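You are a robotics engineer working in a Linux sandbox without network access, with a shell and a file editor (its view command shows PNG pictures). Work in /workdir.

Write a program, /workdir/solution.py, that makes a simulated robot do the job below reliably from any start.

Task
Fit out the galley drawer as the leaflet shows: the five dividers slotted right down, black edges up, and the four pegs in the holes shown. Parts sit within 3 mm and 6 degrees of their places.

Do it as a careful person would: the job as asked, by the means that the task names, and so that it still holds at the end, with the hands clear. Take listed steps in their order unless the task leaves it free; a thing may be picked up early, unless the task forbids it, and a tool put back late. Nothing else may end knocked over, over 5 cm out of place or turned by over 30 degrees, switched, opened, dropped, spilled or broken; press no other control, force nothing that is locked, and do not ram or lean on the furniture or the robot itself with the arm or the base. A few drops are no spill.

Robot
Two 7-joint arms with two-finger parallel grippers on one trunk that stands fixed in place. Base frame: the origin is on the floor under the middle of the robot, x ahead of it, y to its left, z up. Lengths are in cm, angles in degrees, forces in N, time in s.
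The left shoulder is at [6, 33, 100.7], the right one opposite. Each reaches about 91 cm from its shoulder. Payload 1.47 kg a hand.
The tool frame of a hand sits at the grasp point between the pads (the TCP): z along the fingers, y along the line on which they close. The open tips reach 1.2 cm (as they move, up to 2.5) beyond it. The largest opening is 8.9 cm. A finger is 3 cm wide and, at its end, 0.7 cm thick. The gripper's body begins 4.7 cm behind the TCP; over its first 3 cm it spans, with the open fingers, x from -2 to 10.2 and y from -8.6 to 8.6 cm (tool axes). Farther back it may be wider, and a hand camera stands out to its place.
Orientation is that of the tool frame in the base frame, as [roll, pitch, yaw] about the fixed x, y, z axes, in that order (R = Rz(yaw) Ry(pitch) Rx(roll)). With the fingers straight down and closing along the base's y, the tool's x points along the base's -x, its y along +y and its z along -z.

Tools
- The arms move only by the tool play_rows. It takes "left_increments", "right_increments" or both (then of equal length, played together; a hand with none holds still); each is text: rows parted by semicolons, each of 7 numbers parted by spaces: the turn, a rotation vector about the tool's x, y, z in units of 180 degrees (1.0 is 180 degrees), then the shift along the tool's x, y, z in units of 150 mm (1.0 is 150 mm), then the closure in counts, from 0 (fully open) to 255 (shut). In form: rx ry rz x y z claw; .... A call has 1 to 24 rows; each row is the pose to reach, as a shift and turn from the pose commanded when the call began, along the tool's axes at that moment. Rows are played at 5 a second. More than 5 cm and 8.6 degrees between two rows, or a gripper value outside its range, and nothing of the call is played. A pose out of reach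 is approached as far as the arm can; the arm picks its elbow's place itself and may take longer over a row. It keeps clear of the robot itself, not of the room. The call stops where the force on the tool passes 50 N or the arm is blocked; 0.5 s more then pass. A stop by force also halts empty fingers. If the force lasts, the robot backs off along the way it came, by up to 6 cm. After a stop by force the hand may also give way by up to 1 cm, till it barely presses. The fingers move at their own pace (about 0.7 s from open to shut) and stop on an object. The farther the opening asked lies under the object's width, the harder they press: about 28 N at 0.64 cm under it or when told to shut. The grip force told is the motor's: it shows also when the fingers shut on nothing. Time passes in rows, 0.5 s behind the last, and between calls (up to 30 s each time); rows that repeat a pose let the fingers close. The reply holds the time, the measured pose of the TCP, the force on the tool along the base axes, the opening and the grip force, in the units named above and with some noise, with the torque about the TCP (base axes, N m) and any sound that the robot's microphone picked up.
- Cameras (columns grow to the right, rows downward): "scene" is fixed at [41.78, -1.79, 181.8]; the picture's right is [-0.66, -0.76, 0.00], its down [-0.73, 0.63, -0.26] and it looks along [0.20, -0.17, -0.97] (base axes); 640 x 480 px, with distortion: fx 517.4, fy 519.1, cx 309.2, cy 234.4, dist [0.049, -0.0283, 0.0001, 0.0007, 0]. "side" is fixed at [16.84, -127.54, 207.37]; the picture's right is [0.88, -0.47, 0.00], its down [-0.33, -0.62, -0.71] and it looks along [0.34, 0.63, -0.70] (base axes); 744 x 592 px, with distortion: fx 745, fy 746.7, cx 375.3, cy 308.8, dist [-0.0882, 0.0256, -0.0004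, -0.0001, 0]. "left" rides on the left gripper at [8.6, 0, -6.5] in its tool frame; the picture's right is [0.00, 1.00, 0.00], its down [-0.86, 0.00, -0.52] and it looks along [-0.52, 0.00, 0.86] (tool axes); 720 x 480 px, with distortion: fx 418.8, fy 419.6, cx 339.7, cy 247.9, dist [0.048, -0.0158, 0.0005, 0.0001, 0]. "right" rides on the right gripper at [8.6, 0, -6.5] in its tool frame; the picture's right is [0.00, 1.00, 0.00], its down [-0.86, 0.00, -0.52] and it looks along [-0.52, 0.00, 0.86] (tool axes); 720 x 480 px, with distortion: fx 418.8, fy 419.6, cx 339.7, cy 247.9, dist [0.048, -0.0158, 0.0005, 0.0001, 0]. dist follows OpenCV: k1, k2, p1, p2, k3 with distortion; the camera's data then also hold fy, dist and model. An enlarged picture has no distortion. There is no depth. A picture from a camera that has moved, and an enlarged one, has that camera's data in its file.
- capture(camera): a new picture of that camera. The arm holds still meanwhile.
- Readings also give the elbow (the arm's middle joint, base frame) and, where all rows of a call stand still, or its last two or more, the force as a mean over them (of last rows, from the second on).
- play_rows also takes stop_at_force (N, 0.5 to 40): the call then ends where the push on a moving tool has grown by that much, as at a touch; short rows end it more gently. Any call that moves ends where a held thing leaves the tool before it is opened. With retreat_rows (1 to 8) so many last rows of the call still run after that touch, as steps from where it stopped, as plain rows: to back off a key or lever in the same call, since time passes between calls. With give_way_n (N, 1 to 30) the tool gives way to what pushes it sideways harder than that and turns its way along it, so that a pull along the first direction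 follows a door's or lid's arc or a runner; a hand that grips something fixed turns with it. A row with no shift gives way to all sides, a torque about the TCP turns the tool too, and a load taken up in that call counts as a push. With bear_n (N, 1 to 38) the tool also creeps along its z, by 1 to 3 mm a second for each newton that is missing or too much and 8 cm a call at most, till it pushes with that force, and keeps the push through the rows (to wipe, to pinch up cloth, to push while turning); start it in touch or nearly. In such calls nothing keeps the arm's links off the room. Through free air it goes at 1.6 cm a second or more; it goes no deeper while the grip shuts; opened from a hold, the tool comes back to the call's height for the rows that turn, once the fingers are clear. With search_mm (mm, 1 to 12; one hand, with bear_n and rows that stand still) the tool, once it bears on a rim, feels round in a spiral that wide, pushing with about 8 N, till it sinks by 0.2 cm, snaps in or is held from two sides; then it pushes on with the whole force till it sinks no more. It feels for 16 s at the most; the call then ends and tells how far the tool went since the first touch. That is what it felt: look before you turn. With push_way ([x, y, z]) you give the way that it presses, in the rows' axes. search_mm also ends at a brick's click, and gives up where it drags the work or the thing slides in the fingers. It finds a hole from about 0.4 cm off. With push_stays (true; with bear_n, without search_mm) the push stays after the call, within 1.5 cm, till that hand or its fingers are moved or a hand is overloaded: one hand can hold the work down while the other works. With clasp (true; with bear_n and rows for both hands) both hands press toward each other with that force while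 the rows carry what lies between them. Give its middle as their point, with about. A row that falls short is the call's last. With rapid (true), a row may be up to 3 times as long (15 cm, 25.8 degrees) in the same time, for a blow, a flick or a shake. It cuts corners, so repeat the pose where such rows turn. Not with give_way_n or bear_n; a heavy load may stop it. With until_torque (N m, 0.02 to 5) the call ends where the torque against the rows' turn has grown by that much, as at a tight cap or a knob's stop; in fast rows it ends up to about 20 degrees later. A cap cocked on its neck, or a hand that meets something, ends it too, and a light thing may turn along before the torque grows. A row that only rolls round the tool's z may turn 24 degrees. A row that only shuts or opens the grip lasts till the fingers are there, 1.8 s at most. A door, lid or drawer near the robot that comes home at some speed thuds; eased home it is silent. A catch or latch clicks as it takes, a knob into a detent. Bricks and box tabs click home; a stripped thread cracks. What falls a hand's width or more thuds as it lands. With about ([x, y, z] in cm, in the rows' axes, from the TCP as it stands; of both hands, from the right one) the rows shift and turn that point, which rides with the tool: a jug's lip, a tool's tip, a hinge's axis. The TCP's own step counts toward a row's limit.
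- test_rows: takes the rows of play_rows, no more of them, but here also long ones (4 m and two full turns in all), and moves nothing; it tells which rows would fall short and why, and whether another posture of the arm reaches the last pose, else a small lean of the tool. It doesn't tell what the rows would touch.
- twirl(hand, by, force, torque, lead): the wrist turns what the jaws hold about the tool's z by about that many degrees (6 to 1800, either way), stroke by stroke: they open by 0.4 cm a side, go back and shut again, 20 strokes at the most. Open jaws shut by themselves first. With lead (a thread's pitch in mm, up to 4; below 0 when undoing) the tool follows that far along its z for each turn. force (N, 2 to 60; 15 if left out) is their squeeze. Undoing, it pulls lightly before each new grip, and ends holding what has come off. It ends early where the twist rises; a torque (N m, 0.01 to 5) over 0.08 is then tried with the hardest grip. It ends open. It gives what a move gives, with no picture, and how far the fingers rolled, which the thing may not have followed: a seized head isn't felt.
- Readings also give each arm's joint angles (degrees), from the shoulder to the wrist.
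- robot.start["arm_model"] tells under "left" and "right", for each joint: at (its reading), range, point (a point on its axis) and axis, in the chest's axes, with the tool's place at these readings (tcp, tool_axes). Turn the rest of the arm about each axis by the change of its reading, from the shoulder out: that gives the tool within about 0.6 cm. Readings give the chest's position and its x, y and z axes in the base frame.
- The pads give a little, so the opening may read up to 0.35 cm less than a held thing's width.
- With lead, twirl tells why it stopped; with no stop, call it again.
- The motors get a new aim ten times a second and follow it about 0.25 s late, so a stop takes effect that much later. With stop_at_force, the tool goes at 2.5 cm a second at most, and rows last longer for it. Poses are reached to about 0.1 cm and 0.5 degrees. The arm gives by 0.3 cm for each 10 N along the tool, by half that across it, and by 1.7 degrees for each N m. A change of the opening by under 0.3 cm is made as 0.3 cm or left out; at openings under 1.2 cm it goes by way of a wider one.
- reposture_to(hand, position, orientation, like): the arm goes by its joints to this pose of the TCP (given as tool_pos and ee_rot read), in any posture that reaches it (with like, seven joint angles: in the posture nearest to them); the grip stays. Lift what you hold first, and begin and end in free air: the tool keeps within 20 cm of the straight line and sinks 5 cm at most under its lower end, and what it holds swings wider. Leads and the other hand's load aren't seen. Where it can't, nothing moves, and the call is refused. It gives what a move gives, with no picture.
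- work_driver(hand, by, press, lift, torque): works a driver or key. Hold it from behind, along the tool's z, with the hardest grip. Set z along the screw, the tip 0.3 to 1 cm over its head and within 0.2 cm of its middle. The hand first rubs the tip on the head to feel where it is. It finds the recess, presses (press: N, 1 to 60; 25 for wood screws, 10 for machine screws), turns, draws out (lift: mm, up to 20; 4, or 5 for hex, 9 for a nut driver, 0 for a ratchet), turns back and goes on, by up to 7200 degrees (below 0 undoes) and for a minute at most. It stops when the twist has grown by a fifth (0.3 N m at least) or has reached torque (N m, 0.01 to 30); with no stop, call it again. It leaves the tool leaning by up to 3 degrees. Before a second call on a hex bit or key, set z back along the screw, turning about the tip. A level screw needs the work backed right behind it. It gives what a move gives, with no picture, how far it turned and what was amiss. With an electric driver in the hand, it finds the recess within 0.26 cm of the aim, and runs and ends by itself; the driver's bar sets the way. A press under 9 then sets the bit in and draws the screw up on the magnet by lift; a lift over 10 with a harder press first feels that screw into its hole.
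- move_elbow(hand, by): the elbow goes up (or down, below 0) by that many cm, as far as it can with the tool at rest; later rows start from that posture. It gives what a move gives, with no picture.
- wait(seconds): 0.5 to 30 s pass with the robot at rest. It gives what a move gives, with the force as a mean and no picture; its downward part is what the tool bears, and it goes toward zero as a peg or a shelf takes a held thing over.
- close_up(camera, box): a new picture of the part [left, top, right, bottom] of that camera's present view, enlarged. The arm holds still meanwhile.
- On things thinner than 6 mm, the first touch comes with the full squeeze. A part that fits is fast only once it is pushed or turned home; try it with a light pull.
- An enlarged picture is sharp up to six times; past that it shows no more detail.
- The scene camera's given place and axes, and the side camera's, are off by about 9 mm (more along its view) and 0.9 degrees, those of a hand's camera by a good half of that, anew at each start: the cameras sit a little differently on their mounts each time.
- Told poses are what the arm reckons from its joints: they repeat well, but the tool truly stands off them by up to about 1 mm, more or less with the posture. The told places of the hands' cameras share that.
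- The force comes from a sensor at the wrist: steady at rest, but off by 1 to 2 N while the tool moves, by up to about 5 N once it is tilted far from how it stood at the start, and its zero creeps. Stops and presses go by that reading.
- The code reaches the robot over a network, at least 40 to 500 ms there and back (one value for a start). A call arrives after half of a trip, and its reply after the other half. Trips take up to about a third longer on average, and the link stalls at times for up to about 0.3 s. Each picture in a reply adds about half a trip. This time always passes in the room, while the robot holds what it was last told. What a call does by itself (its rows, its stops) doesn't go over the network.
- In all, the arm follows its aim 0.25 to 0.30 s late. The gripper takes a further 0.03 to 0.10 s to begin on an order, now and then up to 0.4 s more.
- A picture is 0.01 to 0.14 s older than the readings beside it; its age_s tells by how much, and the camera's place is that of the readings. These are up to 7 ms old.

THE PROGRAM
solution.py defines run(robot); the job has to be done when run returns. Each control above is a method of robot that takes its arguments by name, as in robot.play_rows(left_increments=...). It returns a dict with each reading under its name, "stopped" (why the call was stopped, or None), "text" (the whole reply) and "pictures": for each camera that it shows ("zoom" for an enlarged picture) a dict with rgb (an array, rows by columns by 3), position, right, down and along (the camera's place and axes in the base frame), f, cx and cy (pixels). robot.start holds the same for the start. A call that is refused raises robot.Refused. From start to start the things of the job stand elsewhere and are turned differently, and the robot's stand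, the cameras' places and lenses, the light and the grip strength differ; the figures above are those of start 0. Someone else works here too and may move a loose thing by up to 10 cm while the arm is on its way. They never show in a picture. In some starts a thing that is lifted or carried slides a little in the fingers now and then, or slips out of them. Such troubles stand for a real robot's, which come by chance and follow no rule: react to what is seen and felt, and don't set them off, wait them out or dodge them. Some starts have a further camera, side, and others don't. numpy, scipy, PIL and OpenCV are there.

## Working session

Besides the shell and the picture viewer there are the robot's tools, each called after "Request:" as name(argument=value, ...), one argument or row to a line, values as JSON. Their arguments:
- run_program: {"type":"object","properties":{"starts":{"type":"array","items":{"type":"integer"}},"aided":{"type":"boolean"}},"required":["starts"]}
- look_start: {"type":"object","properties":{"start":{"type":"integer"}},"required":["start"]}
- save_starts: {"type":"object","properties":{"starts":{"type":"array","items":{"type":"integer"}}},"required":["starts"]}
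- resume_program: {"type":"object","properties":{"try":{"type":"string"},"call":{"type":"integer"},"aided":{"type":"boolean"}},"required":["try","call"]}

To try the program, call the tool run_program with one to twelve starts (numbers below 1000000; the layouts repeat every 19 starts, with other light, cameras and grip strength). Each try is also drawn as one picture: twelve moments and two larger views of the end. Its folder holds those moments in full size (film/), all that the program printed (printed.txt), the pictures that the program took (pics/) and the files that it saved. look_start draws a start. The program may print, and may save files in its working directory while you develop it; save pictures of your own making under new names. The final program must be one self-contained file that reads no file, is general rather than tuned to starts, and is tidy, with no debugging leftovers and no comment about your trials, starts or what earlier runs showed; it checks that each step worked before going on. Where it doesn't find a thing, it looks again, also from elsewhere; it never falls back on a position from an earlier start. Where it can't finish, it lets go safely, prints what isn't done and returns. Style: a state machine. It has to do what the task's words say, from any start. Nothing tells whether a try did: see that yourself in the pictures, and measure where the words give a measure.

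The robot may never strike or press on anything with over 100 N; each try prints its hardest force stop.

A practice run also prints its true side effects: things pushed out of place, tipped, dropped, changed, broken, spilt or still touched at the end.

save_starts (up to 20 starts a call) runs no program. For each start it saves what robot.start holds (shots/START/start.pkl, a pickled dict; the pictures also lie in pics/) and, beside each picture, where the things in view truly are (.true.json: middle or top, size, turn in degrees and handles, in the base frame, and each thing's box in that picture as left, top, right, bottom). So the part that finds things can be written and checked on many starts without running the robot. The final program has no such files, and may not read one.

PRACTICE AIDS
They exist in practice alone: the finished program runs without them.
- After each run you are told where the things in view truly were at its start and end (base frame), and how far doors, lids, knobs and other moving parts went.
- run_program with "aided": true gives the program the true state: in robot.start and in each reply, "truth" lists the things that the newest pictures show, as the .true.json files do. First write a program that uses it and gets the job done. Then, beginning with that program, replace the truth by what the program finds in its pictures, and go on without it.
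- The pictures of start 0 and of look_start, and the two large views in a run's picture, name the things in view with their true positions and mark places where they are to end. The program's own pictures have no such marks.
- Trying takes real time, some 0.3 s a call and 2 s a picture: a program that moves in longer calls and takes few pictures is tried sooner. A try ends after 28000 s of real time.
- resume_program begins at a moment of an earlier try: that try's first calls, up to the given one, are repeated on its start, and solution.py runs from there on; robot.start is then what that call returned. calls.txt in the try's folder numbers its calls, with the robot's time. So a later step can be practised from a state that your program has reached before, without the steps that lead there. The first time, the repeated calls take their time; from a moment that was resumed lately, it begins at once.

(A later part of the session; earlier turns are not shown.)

```bash
cd /workdir && cat mod/10_geometry.py mod/20_arm.py
```

```text
"""Fit out the galley drawer: three cross dividers, two comb dividers, then four pegs.

Things are found by scanning pictures for their patterns, and measured by fitting their edges.
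The drawer serves to calibrate the cameras. A planner chooses hands and grasps, with a handover
where no single grasp serves both ends. The job itself is the state machine in class Job.

Lengths are in cm, angles in degrees, forces in N. Poses are 4 x 4 matrices in the base frame.
"""
from collections import namedtuple
from contextlib import suppress
from functools import cache
from itertools import chain, islice, permutations, product

import cv2
import numpy as np
from scipy.ndimage import gaussian_filter1d, map_coordinates
from scipy.spatial import ConvexHull
from scipy.spatial.transform import Rotation

HANDS = ("left", "right")
OTHER = {"left": "right", "right": "left"}
SIDE = {"left": 1, "right": -1}
X, Y, Z = np.eye(3)
inverse = np.linalg.inv
length = np.linalg.norm


class Setback(Exception):
    """A step did not work; the state machine looks again and tries anew."""


class Slip(Setback):
    """A part has left the fingers near `spot`."""

    def __init__(self, part, spot):
        super().__init__(f"the {part.name} has slipped from the fingers")
        self.part, self.spot = part, spot


# ------------------------------------------------------------------------------------ geometry

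def unit(v):
    return v / np.maximum(length(v, axis=-1, keepdims=True), 1e-12)


def dot(a, b):
    return (a * b).sum(-1)


def times(matrix, v):
    return (matrix @ np.asarray(v)[..., None])[..., 0]


def transposed(matrix):
    return np.swapaxes(matrix, -1, -2)


def spin(axis, angle):
    """Rotation matrices about unit axes; axes and angles broadcast."""
    angle = np.radians(angle)[..., None, None]
    skew = np.cross(np.eye(3), np.asarray(axis, float)[..., None, :])
    return np.eye(3) + np.sin(angle) * skew + (1 - np.cos(angle)) * (skew @ skew)


def angle_about(axis, a, b):
    """The turn about `axis` that brings a towards b."""
    return np.degrees(np.arctan2(dot(axis, np.cross(a, b)),
                                 dot(a, b) - dot(a, axis) * dot(b, axis)))


def angle_between(a, b):
    return np.degrees(np.arccos(np.clip(dot(unit(a), unit(b)), -1, 1)))


def pose(rotation=np.eye(3), position=(0, 0, 0)):
    rotation, position = np.asarray(rotation, float), np.asarray(position, float)
    result = np.zeros(np.broadcast_shapes(rotation.shape[:-2], position.shape[:-1]) + (4, 4))
    result[..., :3, :3], result[..., :3, 3], result[..., 3, 3] = rotation, position, 1
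    return result


def apply(frame, points):
    """Points of a frame in that frame's parent; for a stack of frames, one set for each."""
    origin = frame[:, None, :3, 3] if frame.ndim > 2 else frame[:3, 3]
    return np.asarray(points, float) @ transposed(frame[..., :3, :3]) + origin


def shifted(frame, by):
    return pose(position=by) @ frame


def twist(x):
    """The pose for a shift (x[:3]) and a rotation vector (x[3:]), or a stack of them."""
    return pose(spin(unit(x[..., 3:]), length(x[..., 3:], axis=-1)), x[..., :3])


def untwist(frame):
    return np.r_[frame[:3, 3], Rotation.from_matrix(frame[:3, :3]).as_rotvec(degrees=True)]


def apart(a, b, shift, turn):
    """Whether two poses differ by more than this."""
    between = untwist(inverse(a) @ b)
    return length(between[:3]) > shift or length(between[3:]) > turn


def frame_along(axis, beside=Z):
    """Axes whose z is `axis` and whose x is as near to `beside` as can be."""
    z = unit(np.asarray(axis, float))
    y = unit(np.cross(z, beside + np.array([1e-4, 0, 2e-4])))
    return np.stack([np.cross(y, z), y, z], -1)


class Boxes:
    """A set of oriented boxes: the shape of a thing, of a hand or of all that is in the way."""

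    def __init__(self, frames=np.zeros((0, 4, 4)), halves=np.zeros((0, 3))):
        self.frames, self.halves = frames, halves

    @classmethod
    def spanning(cls, *spans):
        """Boxes from (x0, x1, y0, y1, z0, z1)."""
        spans = np.array(spans, float).reshape(-1, 3, 2)
        return cls(pose(position=spans.mean(2)), abs(spans[..., 1] - spans[..., 0]) / 2)

    def __add__(self, other):
        return Boxes(np.concatenate([self.frames, other.frames]),
                     np.concatenate([self.halves, other.halves]))

    def at(self, frame):
        return Boxes(frame @ self.frames, self.halves)

    def corners(self):
        local = np.array(list(product((-1, 1), repeat=3))) * self.halves[:, None]
        return local @ transposed(self.frames[:, :3, :3]) + self.frames[:, None, :3, 3]

    def edge_points(self, count):
        ends = self.corners()[:, [(k, k | bit) for k in range(8) for bit in (1, 2, 4) if not k & bit]]
        return np.linspace(ends[:, :, 0], ends[:, :, 1], count).reshape(-1, 3)

    def gaps(self, others, poses=np.eye(4)[None], enough=3.0):
        """For each pose of these boxes their least gap to `others`, counted up to `enough`."""
        least = np.full(len(poses), enough)
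        into = inverse(others.frames)
        for first in range(0, len(poses), 500):
            frames = poses[first:first + 500, None] @ self.frames
            middles = np.tensordot(frames[..., 3], into[:, :3], (2, 2))
            apart = length(np.maximum(abs(middles) - others.halves, 0), axis=-1)
            p, i, j = np.nonzero(apart < length(self.halves, axis=1)[:, None] + enough)
            mine = transposed((into[j] @ frames[p, i])[:, :3, :3])
            crossed = np.cross(mine[:, :, None], np.eye(3)).reshape(-1, 9, 3)
            axes = np.concatenate([mine, np.broadcast_to(np.eye(3), mine.shape), unit(crossed)], 1)
            split = (abs(times(axes, middles[p, i, j])) - times(abs(axes), others.halves[j])
                     - times(abs(axes @ transposed(mine)), self.halves[i]))
            split[length(axes, axis=2) < 0.5] = -np.inf
            np.minimum.at(least, first + p, split.max(1))
        return least

    def gap(self, others, enough=3.0):
        return self.gaps(others, enough=enough)[0]

    def hide(self, eye, points, shrink=0.04):
        """Which of the points lie behind a box as seen from `eye`."""
        into = inverse(self.frames)
        start = into[:, :3, :3] @ np.ascontiguousarray(points.T) + into[:, :3, 3:]
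        way = times(into, np.r_[eye, 1])[:, :3, None] - start + 1e-9
        halves = np.copysign(self.halves[..., None] - shrink, way)
        enter, leave = ((-halves - start) / way).max(1), ((halves - start) / way).min(1)
        return ((enter < leave) & (leave > 0) & (leave < 1)).any(0)


POINT = Boxes.spanning(np.zeros(6))


# ---------------------------------------------------------------------------------------- robot

FULL_OPENING = 8.88
CAMERA_MOUNT = pose(spin(Z, 90) @ spin(X, -31.15), (8.63, 0, -6.46))


def tip_depth(opening):
    """How far the fingertips reach beyond the TCP."""
    return 5.5 * np.sqrt(1 - ((opening / 2 - 0.9) / 5.5) ** 2) - 2.99


def hand_shape(width, play=0.0):
    """The gripper, its camera and the flange in the tool frame, as it opens by `play`."""
    tip, back = tip_depth(width), tip_depth(width + play)
    inner, outer = width / 2, (width + play) / 2
    spans = [(-2.5, 2.5, -4.8, 4.8, -7.7, -4.6), (-5.6, 4.4, -5.3, 5.3, -12.5, -7.7),
             (-4, 4, -5.1, 5.1, -18, -12.5), (-6.9, 4.4, -5.5, 5.5, -28, -18),
             (6.2, 10.4, -2, 2, -10.5, -4.7), (3, 8, -1, 1, -16, -9)]
    for s in (-1, 1):
        spans += [(-half, half, s * inner, s * out, low, high) for half, out, low, high in (
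            (1.5, inner + 0.7, back - 1, tip), (1.5, outer + 0.75, back - 4, back),
            (0.8, outer + 1.5, back - 4, back - 0.7), (1.5, outer + 2.4, back - 7, tip - 3.9),
            (1, outer + 3.3, back - 7, tip - 4.9), (0.8, max(6.4, outer + 4.2), -9.5, tip - 5.7))]
    return Boxes.spanning(*spans)


def tool_axes(heading, tilt, roll=0):
    """Fingers leaning by `tilt` from straight down towards `heading`; with no roll, camera on top."""
    return spin(Z, heading) @ spin(Y, -np.asarray(tilt)) @ spin(X, 180) @ spin(Z, roll)


class Arm:
    """Kinematics of one arm, as screws about its joint axes at zero angles."""

    EASY = np.array([20, 10, 0, 110, 0, 60, 20.0])
    STRAIN = 1 / np.array([90, 120, 70, np.inf, 90, 90, 130])

    def __init__(self, start, hand):
        model = start["arm_model"][hand]
        frame = pose(np.array(start["chest axes"]).T, start["chest position"])
        self.range = np.array(model["range"])
        self.axes, self.points = [], []
        for angle, point, axis in zip(model["at"], model["point"], model["axis"]):
            point, axis = apply(frame, point), unit(frame[:3, :3] @ axis)
            self.axes.append(axis)
            self.points.append(point)
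            back = spin(axis, -angle)
            frame = pose(back, point - back @ point) @ frame
        axes = Rotation.from_matrix(np.array(model["tool_axes"]).T).as_matrix()
        self.home = frame @ pose(axes, model["tcp"])
        self.shoulder, self.elbow, self.wrist = (self.points[i] for i in (0, 3, 4))
        self.span = length(self.elbow - self.shoulder) + length(self.wrist - self.elbow)
        self.wrist_in_tool = apply(inverse(self.home), self.wrist)

    def links(self, joints):
        frames = [np.eye(4)]
        for axis, point, angle in zip(self.axes, self.points, np.asarray(joints, float).T):
            turn = spin(axis, angle)
            frames.append(frames[-1] @ pose(turn, point - turn @ point))
        return frames[1:]

    def tool(self, joints):
        return self.links(joints)[-1] @ self.home

    def shape(self, joints):
        """Upper arm, forearm and wrist."""
        links = self.links(joints)
        elbow, wrist = apply(links[2], self.elbow), apply(links[4], self.wrist)
        flange = apply(links[6] @ self.home, self.wrist_in_tool * Z)
        shape = Boxes()
        for a, b, link, half in ((self.shoulder, elbow, 3, (9, 7, 6)),
                                 (elbow, wrist, 5, (9, 6.5, 5)), (wrist, flange, 5, (6, 5, 4.5))):
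            frame = pose(frame_along(b - a, links[link][:3, :3] @ self.axes[link]), (a + b) / 2)
            shape += Boxes(frame[None], np.array([half + length(b - a) / 2 * Z]))
        return shape

    def slack(self, tools):
        """How far the arm could still stretch at these tool poses; below 0 is out of reach."""
        axis = tools[..., :3, 2]
        way = self.shoulder - tools[..., :3, 3] - self.wrist_in_tool[2] * axis
        across = length(np.cross(way, axis), axis=-1) - length(self.wrist_in_tool[:2])
        return self.span - np.hypot(dot(way, axis), across)

    def postures(self, tool, near=None):
        """Joint angles that reach a tool pose, by a sweep of the last joint; the easiest first."""
        axes, shoulder, elbow = self.axes, self.shoulder, self.elbow
        motion = tool @ inverse(self.home)
        q7 = np.arange(-170, 171.0, 2)
        undo = spin(axes[6], -q7)
        wrist = apply(motion, self.points[6] + undo @ (self.wrist - self.points[6])) - shoulder
        upper, fore = shoulder - elbow, self.wrist - elbow
        bend = (dot(upper, upper) + dot(fore, fore) - dot(wrist, wrist)) / (
            2 * length(upper) * length(fore))
        q7, undo, wrist, bend = (v[abs(bend) < 1] for v in (q7, undo, wrist, bend))
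        link6 = motion[:3, :3] @ undo
        q4 = (angle_about(axes[3], fore, upper) - np.degrees(np.arccos(bend))) % 360
        turn4 = spin(axes[3], q4)
        bent, line = turn4 @ fore - upper, unit(wrist)
        aim = spin(unit(np.cross(bent, line)), angle_between(bent, line))
        axis5, axis6 = aim @ turn4 @ axes[4], link6 @ axes[5]
        along = dot(axis5, line) * dot(axis6, line)
        a, b = dot(axis5, axis6) - along, dot(np.cross(line, axis5), axis6)
        cosine = -along / np.maximum(np.hypot(a, b), 1e-9)
        found = []
        for swing, lift in product((1, -1), repeat=2):
            swivel = np.arctan2(b, a) + swing * np.arccos(np.clip(cosine, -1, 1))
            link3 = spin(line, np.degrees(swivel)) @ aim
            rest = transposed(link3 @ turn4) @ link6
            q5 = angle_about(axes[4], axes[5], rest @ axes[5])
            q6 = -angle_about(axes[5], axes[4], transposed(rest) @ axes[4])
            q2 = lift * angle_between(link3 @ axes[2], axes[2])
            turn2 = spin(axes[1], q2)
            q1 = angle_about(axes[0], turn2 @ axes[2], link3 @ axes[2])
            rest = transposed(spin(axes[0], q1) @ turn2) @ link3
            q3 = angle_about(axes[2], axes[1], rest @ axes[1])
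            found.append(np.stack([q1, q2, q3, q4, q5, q6, q7], 1)[abs(cosine) < 1])
        found = np.concatenate(found)
        room = np.minimum(found - self.range[:, 0], self.range[:, 1] - found)
        cost = (((found - self.EASY) * self.STRAIN) ** 2).sum(1) + np.exp(-room / 8).sum(1) * 3
        if near is not None:
            cost += (((found - near) / 120) ** 2).sum(1)
        order = np.argsort(cost)
        return found[order[room[order].min(1) > 6]]


class Hand:
    """An arm with its gripper, as last read, and the part that it holds."""

    def __init__(self, name, start):
        self.name, self.arm = name, Arm(start, name)
        self.claw = 0
        self.part = self.hold = None
        self.read(start)

    def read(self, reply):
        angles, position, joints, self.opening, force = (
            reply[f"{self.name}_{key}"]
            for key in ("ee_rot", "tool_pos", "joint angles", "grip_width", "ft_force"))
        self.tool = pose(Rotation.from_euler("xyz", angles, degrees=True).as_matrix(), position)
        self.joints, self.force = np.array(joints), np.array(force)
        if self.part:
            self.part.pose = self.tool @ self.hold

    def take(self, part):
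        """Notes where in the fingers the part is."""
        self.part, self.hold = part, inverse(self.tool) @ part.pose

    def shape(self):
        """The hand and what it holds, in the tool frame."""
        return hand_shape(self.opening) + (self.part.shape.at(self.hold) if self.part else Boxes())

    def boxes(self):
        return self.arm.shape(self.joints) + hand_shape(self.opening).at(self.tool)


class Rig:
    """The robot's controls."""

    def __init__(self, robot):
        self.robot = robot
        self.hands = {name: Hand(name, robot.start) for name in HANDS}
        self.cameras = {name: Camera(name) for name in {*robot.start["pictures"], *HANDS}}
        self.fixed = {name: View(self.cameras[name], picture, Boxes())
                      for name, picture in sorted(robot.start["pictures"].items())
                      if name not in HANDS}

    def command(self, control, **arguments):
        held = {hand: hand.part.position for hand in self.hands.values() if hand.part}
        reply = getattr(self.robot, control)(**arguments)
        for hand in self.hands.values():
            hand.read(reply)
        for hand, last in held.items():
            if hand.opening < 0.3:
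                part, hand.part = hand.part, None
                raise Slip(part, (last + part.position) / 2)
        return reply

    def settle(self):
        self.command("wait", seconds=0.5)

    def look(self, camera, points=None):
        """A new view; with `points` a fixed camera's picture is enlarged around them."""
        shape = sum((hand.boxes() for hand in self.hands.values()), Boxes())
        if points is None:
            picture = self.robot.capture(camera=camera)["pictures"][camera]
        else:
            whole = self.fixed[camera]
            pixels = whole.project(points)
            low = np.clip(pixels.min(0) - 15, 0, whole.size - 100)
            high = np.clip(pixels.max(0) + 15, low + 100, whole.size)
            box = [int(value) for value in (*low, *high)]
            picture = self.robot.close_up(camera=camera, box=box)["pictures"]["zoom"]
        return View(self.cameras[camera], picture, shape)

    def play(self, hand, steps, **options):
        """Plays twists from the present pose as rows; tells whether all were played."""
        text = ";".join(" ".join(f"{value:.6f}" for value in np.r_[step[3:] / 180, step[:3] / 15])
                        + f" {hand.claw}" for step in steps)
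        return not self.command("play_rows", **{f"{hand.name}_increments": text}, **options)["stopped"]

    def grip(self, hand, opening):
        hand.claw = int(round(255 * (1 - np.clip(opening / FULL_OPENING, 0, 1))))
        self.play(hand, [np.zeros(6)])

    def slide(self, hand, goal, step=1.5, touch=None, **options):
        """Moves straight to a pose, `step` cm a row; tells whether nothing stopped it."""
        way = untwist(inverse(hand.tool) @ goal)
        if length(way[3:]) < 0.2:
            way[3:] = 0
        count = int(max(length(way[:3]) / step, length(way[3:]) / (3 * step))) + 1
        poses = [twist(way * k / count) for k in range(count + 1)]
        if touch:
            options["stop_at_force"] = touch
        return all(self.play(hand, [untwist(inverse(poses[k]) @ p) for p in poses[k + 1:k + 25]],
                             **options) for k in range(0, count, 24))

    def repose(self, hand, joints):
        """Moves the joints straight to a posture, in short legs; tells whether the tool got there."""
        path = hand.arm.tool(np.linspace(hand.joints, joints, 9))[:, :3, 3]
        swing, middle = abs(joints - hand.joints).max(), (hand.joints + joints) / 2
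        if (swing > 75 or length(path - np.linspace(path[0], path[-1], 9), axis=1).max() > 12
                or path[:, 2].min() < path[[0, -1], 2].min() - 3):
            return self.repose_by(hand, middle, joints)
        tool = hand.arm.tool(joints)
        angles = Rotation.from_matrix(tool[:3, :3]).as_euler("xyz", degrees=True)
        try:
            self.command("reposture_to", hand=hand.name, position=tool[:3, 3].tolist(),
                         orientation=angles.tolist(), like=joints.tolist())
        except self.robot.Refused:
            if swing > 20:
                return self.repose_by(hand, middle, joints)
            self.slide(hand, tool, 1.0, touch=15)
        return not apart(tool, hand.tool, 1, 3)

    def repose_by(self, hand, *route):
        """Goes through postures; gives up where the arm strays from them."""
        return (all(self.repose(hand, joints) and abs(joints - hand.joints).max() < 10
                    for joints in route[:-1]) and self.repose(hand, route[-1]))
```

```bash
cd /workdir && cat mod/30_things.py
```

```text
# --------------------------------------------------------------------------------------- things

# Edge samples in a thing's frame. `rise` points to the side on which `channel` is higher.
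Edges = namedtuple("Edges", "point along rise channel")
# A way to rest on the table: the pose over a spot of it, the tolerances of that pose, and the
# marks (x, y, z, cue, weight) by which a scan knows it, tried at these turns about the vertical.
Stance = namedtuple("Stance", "rest play marks turns")
FLAT_PLAY = (1.5, 1.5, 0.001, 0.001, 0.001, 5)


def line(a, b, rise, channel, spacing=0.8):
    a, b = np.array(a, float), np.array(b, float)
    count = max(3, round(length(b - a) / spacing))
    along = unit(b - a)
    return [(point, along, rise, channel) for point in a + np.outer(np.arange(0.5, count) / count, b - a)]


def ring(count):
    return spin(Z, np.arange(count) * 360 / count) @ X


def outline(span, eye, channel):
    """The silhouette of a box whose surroundings are higher in `channel`."""
    bounds, samples = np.reshape(span, (3, 2)), []
    for (i, j), (m, n) in product(((0, 1), (1, 2), (2, 0)), product((0, 1), repeat=2)):
        normals = np.eye(3)[[i, j]] * [[2 * m - 1], [2 * n - 1]]
        ends = bounds.T.copy()
        ends[:, i], ends[:, j] = bounds[i, m], bounds[j, n]
        middle, reach = ends.mean(0), (ends[1] - ends[0]) / 2
        if np.prod(normals @ (eye - middle)) < 0 and length(reach) > 0.2:
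            reach *= 1 - 0.08 / length(reach)
            samples += line(middle - reach, middle + reach, normals.sum(0), channel)
    return samples


def marks(xs, ys, zs, cue, weight):
    """A grid of marks that share `weight`."""
    grid = list(product(xs, ys, zs))
    return [(*point, cue, weight / len(grid)) for point in grid]


class Thing:
    name = "thing"
    shape = Boxes()
    stances = ()
    alike = pose()[None]
    hides_own_edges = False

    def __init__(self, frame, play=None):
        self.pose, self.play = frame, play or self.stances[0].play
        self.agreement = None

    @property
    def position(self):
        return self.pose[:3, 3]

    def boxes(self):
        return self.shape.at(self.pose)

    def look_alikes(self):
        """Its pose, and those that a scan cannot tell from it."""
        return [self.pose]

    def screens(self, things):
        """The boxes that may hide its edges."""
        return joined({*things, self} - (set() if self.hides_own_edges else {self}))

    def freedom(self, play=None):
        """How it may stand off its supposed pose: a level pivot, and tolerances of a twist there."""
        along = self.pose[:3, 0 if abs(self.pose[2, 0]) < 0.7 else 2]
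        return pose(spin(Z, angle_about(Z, X, along)), self.position), np.array(play or self.play)


def joined(things):
    return sum((thing.boxes() for thing in things), Boxes())


def table_top(height):
    return Boxes.spanning((47, 140, -100, 100, 0, height))


class Drawer(Thing):
    """Origin on the table under the box; x towards the divider end, y towards the back."""

    name = "drawer"
    hides_own_edges = True
    INNER, OUTER, FLOOR, RIM = (16, 10.8), (17.2, 12), 1.6, 6.8
    HOLES = tuple(product((-13.5, -10, -6.5), (-8, -4, 0, 4, 8)))
    CROSS_GROOVES, COMB_GROOVES = (-2, 4, 10), (-3.6, 3.6)
    shape = Boxes.spanning((-17.2, 17.2, -12, 12, 0, FLOOR), (-17.2, 17.2, 10.8, 12, FLOOR, RIM),
                           (-17.2, 17.2, -12, -10.8, FLOOR, RIM), (16, 17.2, -12, 12, FLOOR, RIM),
                           (-17.2, -16, -12, 12, FLOOR, RIM), (-18, 18, -13.5, -12, 0, 7.8),
                           (-2, 2, -14.2, -13.5, 2, 6))
    stances = [Stance(pose(), FLAT_PLAY,
                      marks((-13.5, -10, -6.5), (-8, -4, 0, 4, 8), [FLOOR], "dark", 0.5)
                      + marks(range(-15, 16, 5), [-12.75], [7.8], "dark", 0.2)
                      + marks((-14.8, -4, 5, 14.5), (-9.4, 2, 9.4), [FLOOR], "pale", 0.4)
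                      + marks(range(-15, 16, 6), (-11.4, 11.4), [RIM], "pale", -0.3)
                      + marks((-16.6, 16.6), (-8, 0, 8), [RIM], "pale", -0.2),
                      np.arange(0, 360, 2.5))]

    def edges(self, eye):
        (a, b), (outer_a, outer_b), floor, rim = self.INNER, self.OUTER, self.FLOOR, self.RIM
        samples = [((*hole, floor) + 0.5 * way, np.cross(Z, way), way, "blue")
                   for hole in self.HOLES for way in ring(8)]
        samples += line((1 - a, outer_b, rim), (a - 1, outer_b, rim), -Y, "red", 1.2)
        for s in (-1, 1):
            samples += line((1 - a, s * b, floor), (a - 1, s * b, floor), s * Y + Z, "warm", 1.2)
            samples += line((s * a, 1 - b, floor), (s * a, b - 1, floor), s * X + Z, "warm", 1.2)
            if s * eye[1] < b - 2:
                samples += line((1 - a, s * b, rim), (a - 1, s * b, rim), s * Y, "red", 1.2)
            if s * eye[0] < a - 2:
                samples += line((s * a, 1 - b, rim), (s * a, b - 1, rim), s * X, "red", 1.2)
            samples += line((s * outer_a, -b, rim), (s * outer_a, b, rim), -s * X, "red", 1.2)
        return samples


class Leaflet(Thing):
    """Origin on the table under the middle of its lower edge; x away from the reader."""

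    name = "leaflet"
    HALF_WIDTH, HEIGHT = 21, 29.7
    SHEET = pose(spin(Y, 30))
    shape = (Boxes.spanning((-0.3, 1, -21.3, 21.3, 0, 30)).at(SHEET)
             + Boxes.spanning((0, 16, -21.3, 21.3, 0, 1)))
    stances = [Stance(pose(), FLAT_PLAY, marks([0.3], range(-18, 19, 6), [0.6], "pale", 0.4)
                      + marks([-1.2], range(-18, 19, 6), [0.6], "pale", -0.4)
                      + [mark for up in (3, 8, 13) for y, weight in ((20.3, 0.2), (22.2, -0.2))
                         for mark in marks([up * 0.577], (-y, y), [up], "pale", weight)],
                      range(0, 360, 3))]

    def edges(self, eye):
        foot, head = (apply(self.SHEET, up * Z) for up in (0, self.HEIGHT))
        side = self.HALF_WIDTH * Y
        return (line(foot - side, foot + side, -head, "warm", 1.5)
                + line(foot + side, head + side, Y, "warm", 1.5)
                + line(foot - side, head - side, -Y, "warm", 1.5))


class Board(Thing):
    """The rack in which the dividers of one kind stand, one slot for each."""

    name = "parts board"

    def __init__(self, frame, kind):
        super().__init__(frame, FLAT_PLAY)
        self.kind, half = kind, kind.HALF_LENGTH + 0.2
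        self.shape = Boxes.spanning((*kind.BOARD, 0, 1.8), *(
            (-half, half, y - 0.35, y + 0.35, 0.4, 1.8) for y in self.slots(kind)))

    @staticmethod
    def slots(kind):
        return 5 * (np.arange(kind.COUNT) - (kind.COUNT - 1) / 2)

    def holds(self, divider):
        x, y, _ = apply(inverse(self.pose), divider.position)
        return abs(x) < 1.5 and abs(y - self.slots(self.kind)).min() < 0.7


class Part(Thing):
    """A thing to be fitted; origin in its middle, z up as it sits in the drawer."""

    LOOSE_PLAY = (0.4, 0.4, 0.4, 4, 4, 4)

    def __init__(self, frame, play=None):
        super().__init__(frame, play)
        self.seat = None

    @property
    def upright(self):
        return self.pose[2, 2] > 0.98


def divider_stances(strips, half_length):
    xs = [x for a, b in strips for x in np.linspace(a + 0.4, b - 0.4, round((b - a) / 1.4))]
    gaps = [(b + c) / 2 for (_, b), (c, _) in zip(strips, strips[1:])]
    pattern = (marks(xs, [0], [5.4], "dark", 1)
               + marks((-half_length - 1, half_length + 1), [0], [5.4], "dark", -0.2)
               + marks(xs[::2], (-1.2, 1.2), [5.4], "dark", -0.3))
    if gaps:
        pattern += marks(gaps, [0], [5.4], "dark", -0.15)
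    return [Stance(pose(position=2.9 * Z), (1.5, 0.4, 0.05, 0.5, 0.1, 2), pattern, range(0, 180, 2))]


class Divider(Part):
    """x along its length, z towards the black edge."""

    THICKNESS = 0.6
    ENTRY, HOVER = 5.2, 0.8
    STRIPS = NOTCHES = NOTCH_SPAN = ()
    HALF_LENGTH = 0
    LOOSE_PLAY = (0.5, 0.3, 0.3, 4, 1.5, 1.5)
    RESTS = spin(X, [0, 90, 180, 270])

    def ridge(self):
        """The ends of its highest long line; the middle of its upper face where it lies flat."""
        y, z = self.pose[2, 1:3]
        spot = np.array([0, 0.3 * np.sign(y), 2.5 * np.sign(z) * (abs(z) > 0.15)])
        return apply(self.pose, spot + np.outer((-1, 1), self.HALF_LENGTH * X))

    def edges(self, eye):
        face, end, foot = 0.3 * np.sign(eye[1]), self.HALF_LENGTH, -1 if self.upright else -2.4
        # From the side of the foot, the wood hides all of a black strip but its near rim.
        black = sorted((1.07 * face, -1.07 * face if eye[2] > 2.5 else face))
        samples = [sample for a, b in self.STRIPS
                   for sample in outline((a, b, *black, 2.38, 2.51), eye, "red")]
        if abs(unit(eye)[1]) > 0.25:
            cuts = [(x + side, *self.NOTCH_SPAN) for x in self.NOTCHES for side in (-0.35, 0.35)]
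            for x, low, high in cuts + [(-end, foot, 2.2), (end, foot, 2.2)]:
                samples += line((x, face, max(low, foot)), (x, face, high), X, "light", 0.6)
            for y in () if self.upright else (face, -face) if unit(eye)[2] < -0.3 else [face]:
                samples += line((-end, y, -2.5), (end, y, -2.5), Z, "light")
        return samples


class Cross(Divider):
    name = "cross divider"
    COUNT = 3
    HALF_LENGTH = 11.25
    NOTCHES, NOTCH_SPAN = (-3.6, 3.6), (0, 2)
    BOARD = (-12.5, 12.5, -7.5, 7.5)
    STRIPS = ((-11.25, -4.17), (-3.03, 3.03), (4.17, 11.25))
    shape = Boxes.spanning((-11.25, 11.25, -0.3, 0.3, -2.5, 2.5))
    stances = divider_stances(STRIPS, HALF_LENGTH)
    alike = pose(spin(Z, [0, 180]))


class Comb(Divider):
    """The end at +x goes into the drawer's end wall."""

    name = "comb divider"
    COUNT = 2
    HALF_LENGTH = 10
    STRIPS = ((-10, 10),)
    NOTCHES, NOTCH_SPAN = (-8.38, -2.38, 3.62), (-2, 0)
    BOARD = (-11.5, 11.5, -11, 5)
    shape = Boxes.spanning((-10, 10, -0.3, 0.3, -2.5, 2.5))
    stances = divider_stances(STRIPS, HALF_LENGTH)

    def look_alikes(self):
        return [self.pose, self.pose @ pose(spin(Z, 180))]


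def peg_stance(tilt, height, play):
    axis = spin(Y, tilt) @ Z
    pattern = [(along * axis[0], aside, round(height + along * axis[2]), "orange", 0.1)
               for along, aside in product((-2.5, -1.2, 0, 1.2, 2.5), (-0.3, 0.3))]
    return Stance(pose(spin(Y, tilt), height * Z), play, pattern, range(0, 360, 10) if tilt else [0])


class Peg(Part):
    """The pin is at -z."""

    name = "peg"
    COUNT = 4
    ENTRY, HOVER = 1.0, 0.4
    THICKNESS = 2.0
    RESTS = spin(Y, [90, -90])
    shape = Boxes.spanning((-1, 1, -1, 1, -2.5, 3.5), (-0.5, 0.5, -0.5, 0.5, -3.5, -2.5))
    alike = pose(spin(Z, np.arange(0, 360, 15)))
    stances = [peg_stance(0, 4.1, (0.8, 0.8, 0.6, 0.5, 0.5, 0.1)),
               peg_stance(90, 1, (1, 0.6, 0.03, 0.1, 0.3, 10)),
               peg_stance(90, 2.7, (1, 0.6, 0.1, 0.1, 1, 10))]
    tumbles = [peg_stance(tilt, height, (0.7, 0.7, 0.7, 6, 10, 10))
               for tilt, heights in ((0, (7, 11)), (25, (3.5, 5)), (50, (3, 4.5, 6.5)),
                                     (72, (2, 3.5, 5, 7)), (90, (4, 6, 8))) for height in heights]
    # Rims of the turned profile: radius, height, slope of the surface normal above and below.
    RIMS = ((0.73, 3.5, 90, 45), (1, 3.23, 45, 0), (1, -2.5, 0, -90), (0.5, -3.38, 0, -45),
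            (0.38, -3.5, -45, -90))

    def edges(self, eye):
        samples, heading, away = [], angle_about(Z, X, eye), max(length(eye[:2]), 1e-6)
        for radius, low, high in ((1, -2.3, 3.1), (0.5, -3.35, -2.55)):
            for s in (-1, 1) if away > 1.5 else ():
                out = spin(Z, heading + s * np.degrees(np.arccos(radius / away))) @ X
                samples += line(radius * out + low * Z, radius * out + high * Z, -out, "orange", 0.3)
        for (radius, z, *slopes), out in product(self.RIMS, ring(24)):
            point = radius * out + z * Z
            normals = [out * np.cos(s) + Z * np.sin(s) for s in np.radians(slopes)]
            if np.prod(normals @ (eye - point)) < 0:
                samples.append((point, np.cross(Z, out), -np.sum(normals, 0), "orange"))
        return [sample for sample in samples if not self.under_shoulder(sample[0], eye)]

    def look_alikes(self):
        end_for_end = pose(spin(Y, 180), Z)
        return [self.pose] + [self.pose @ end_for_end] * (not self.upright or self.play[4] > 1)

    def ridge(self):
        return apply(self.pose, [-2.5 * Z, 3.5 * Z]) + frame_along(self.pose[:3, 2])[:, 0]

    def stood_like(self, goal):
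        """The pose with the pin's tip as at `goal`, turned no more than is needed to stand upright."""
        lean = angle_between(self.pose[:3, 2], goal[:3, 2])
        axes = self.pose[:3, :3] if lean < 1.5 else frame_along(goal[:3, 2], self.pose[:3, 0])
        return pose(axes, apply(goal, -3.5 * Z) + 3.5 * axes[:, 2])

    @staticmethod
    def under_shoulder(point, eye):
        """Whether the body covers a point of the pin, or lies behind it."""
        if point[2] > -2.52:
            return False
        return length((point + (eye - point) * (-2.5 - point[2]) / (eye[2] - point[2]))[:2]) < 1.1


class Seat:
    """A place in the drawer for a kind of part; `frame` is the part's pose in the drawer's."""

    PLAY = (0.15, 0.15, 0.4, 1, 1, 0.4)

    def __init__(self, kind, x, y):
        self.kind = kind
        self.frame = pose(spin(Z, 90 * (kind is Cross)), (x, y, Drawer.FLOOR + 2.5))

    def holds(self, part, drawer):
        """Whether a part sits here; it can seem lower than the floor allows, but not be so."""
        goal = drawer.pose @ self.frame
        miss = np.maximum(part.position - goal[:3, 3], (-np.inf, -np.inf, 0))
        turned = self.kind is not Peg and abs(dot(part.pose[:3, 0], goal[:3, 1])) > 0.06
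        return (type(part) is self.kind and length(miss) < 0.3 and not turned
                and angle_between(part.pose[:3, 2], Z) < 5)

    def __str__(self):
        return "{} at ({:g}, {:g}) in the drawer".format(self.kind.name, *self.frame[:2, 3])


def divider_seats():
    return ([Seat(Cross, x, 0) for x in reversed(Drawer.CROSS_GROOVES)]
            + [Seat(Comb, 6.38, y) for y in reversed(Drawer.COMB_GROOVES)])
```

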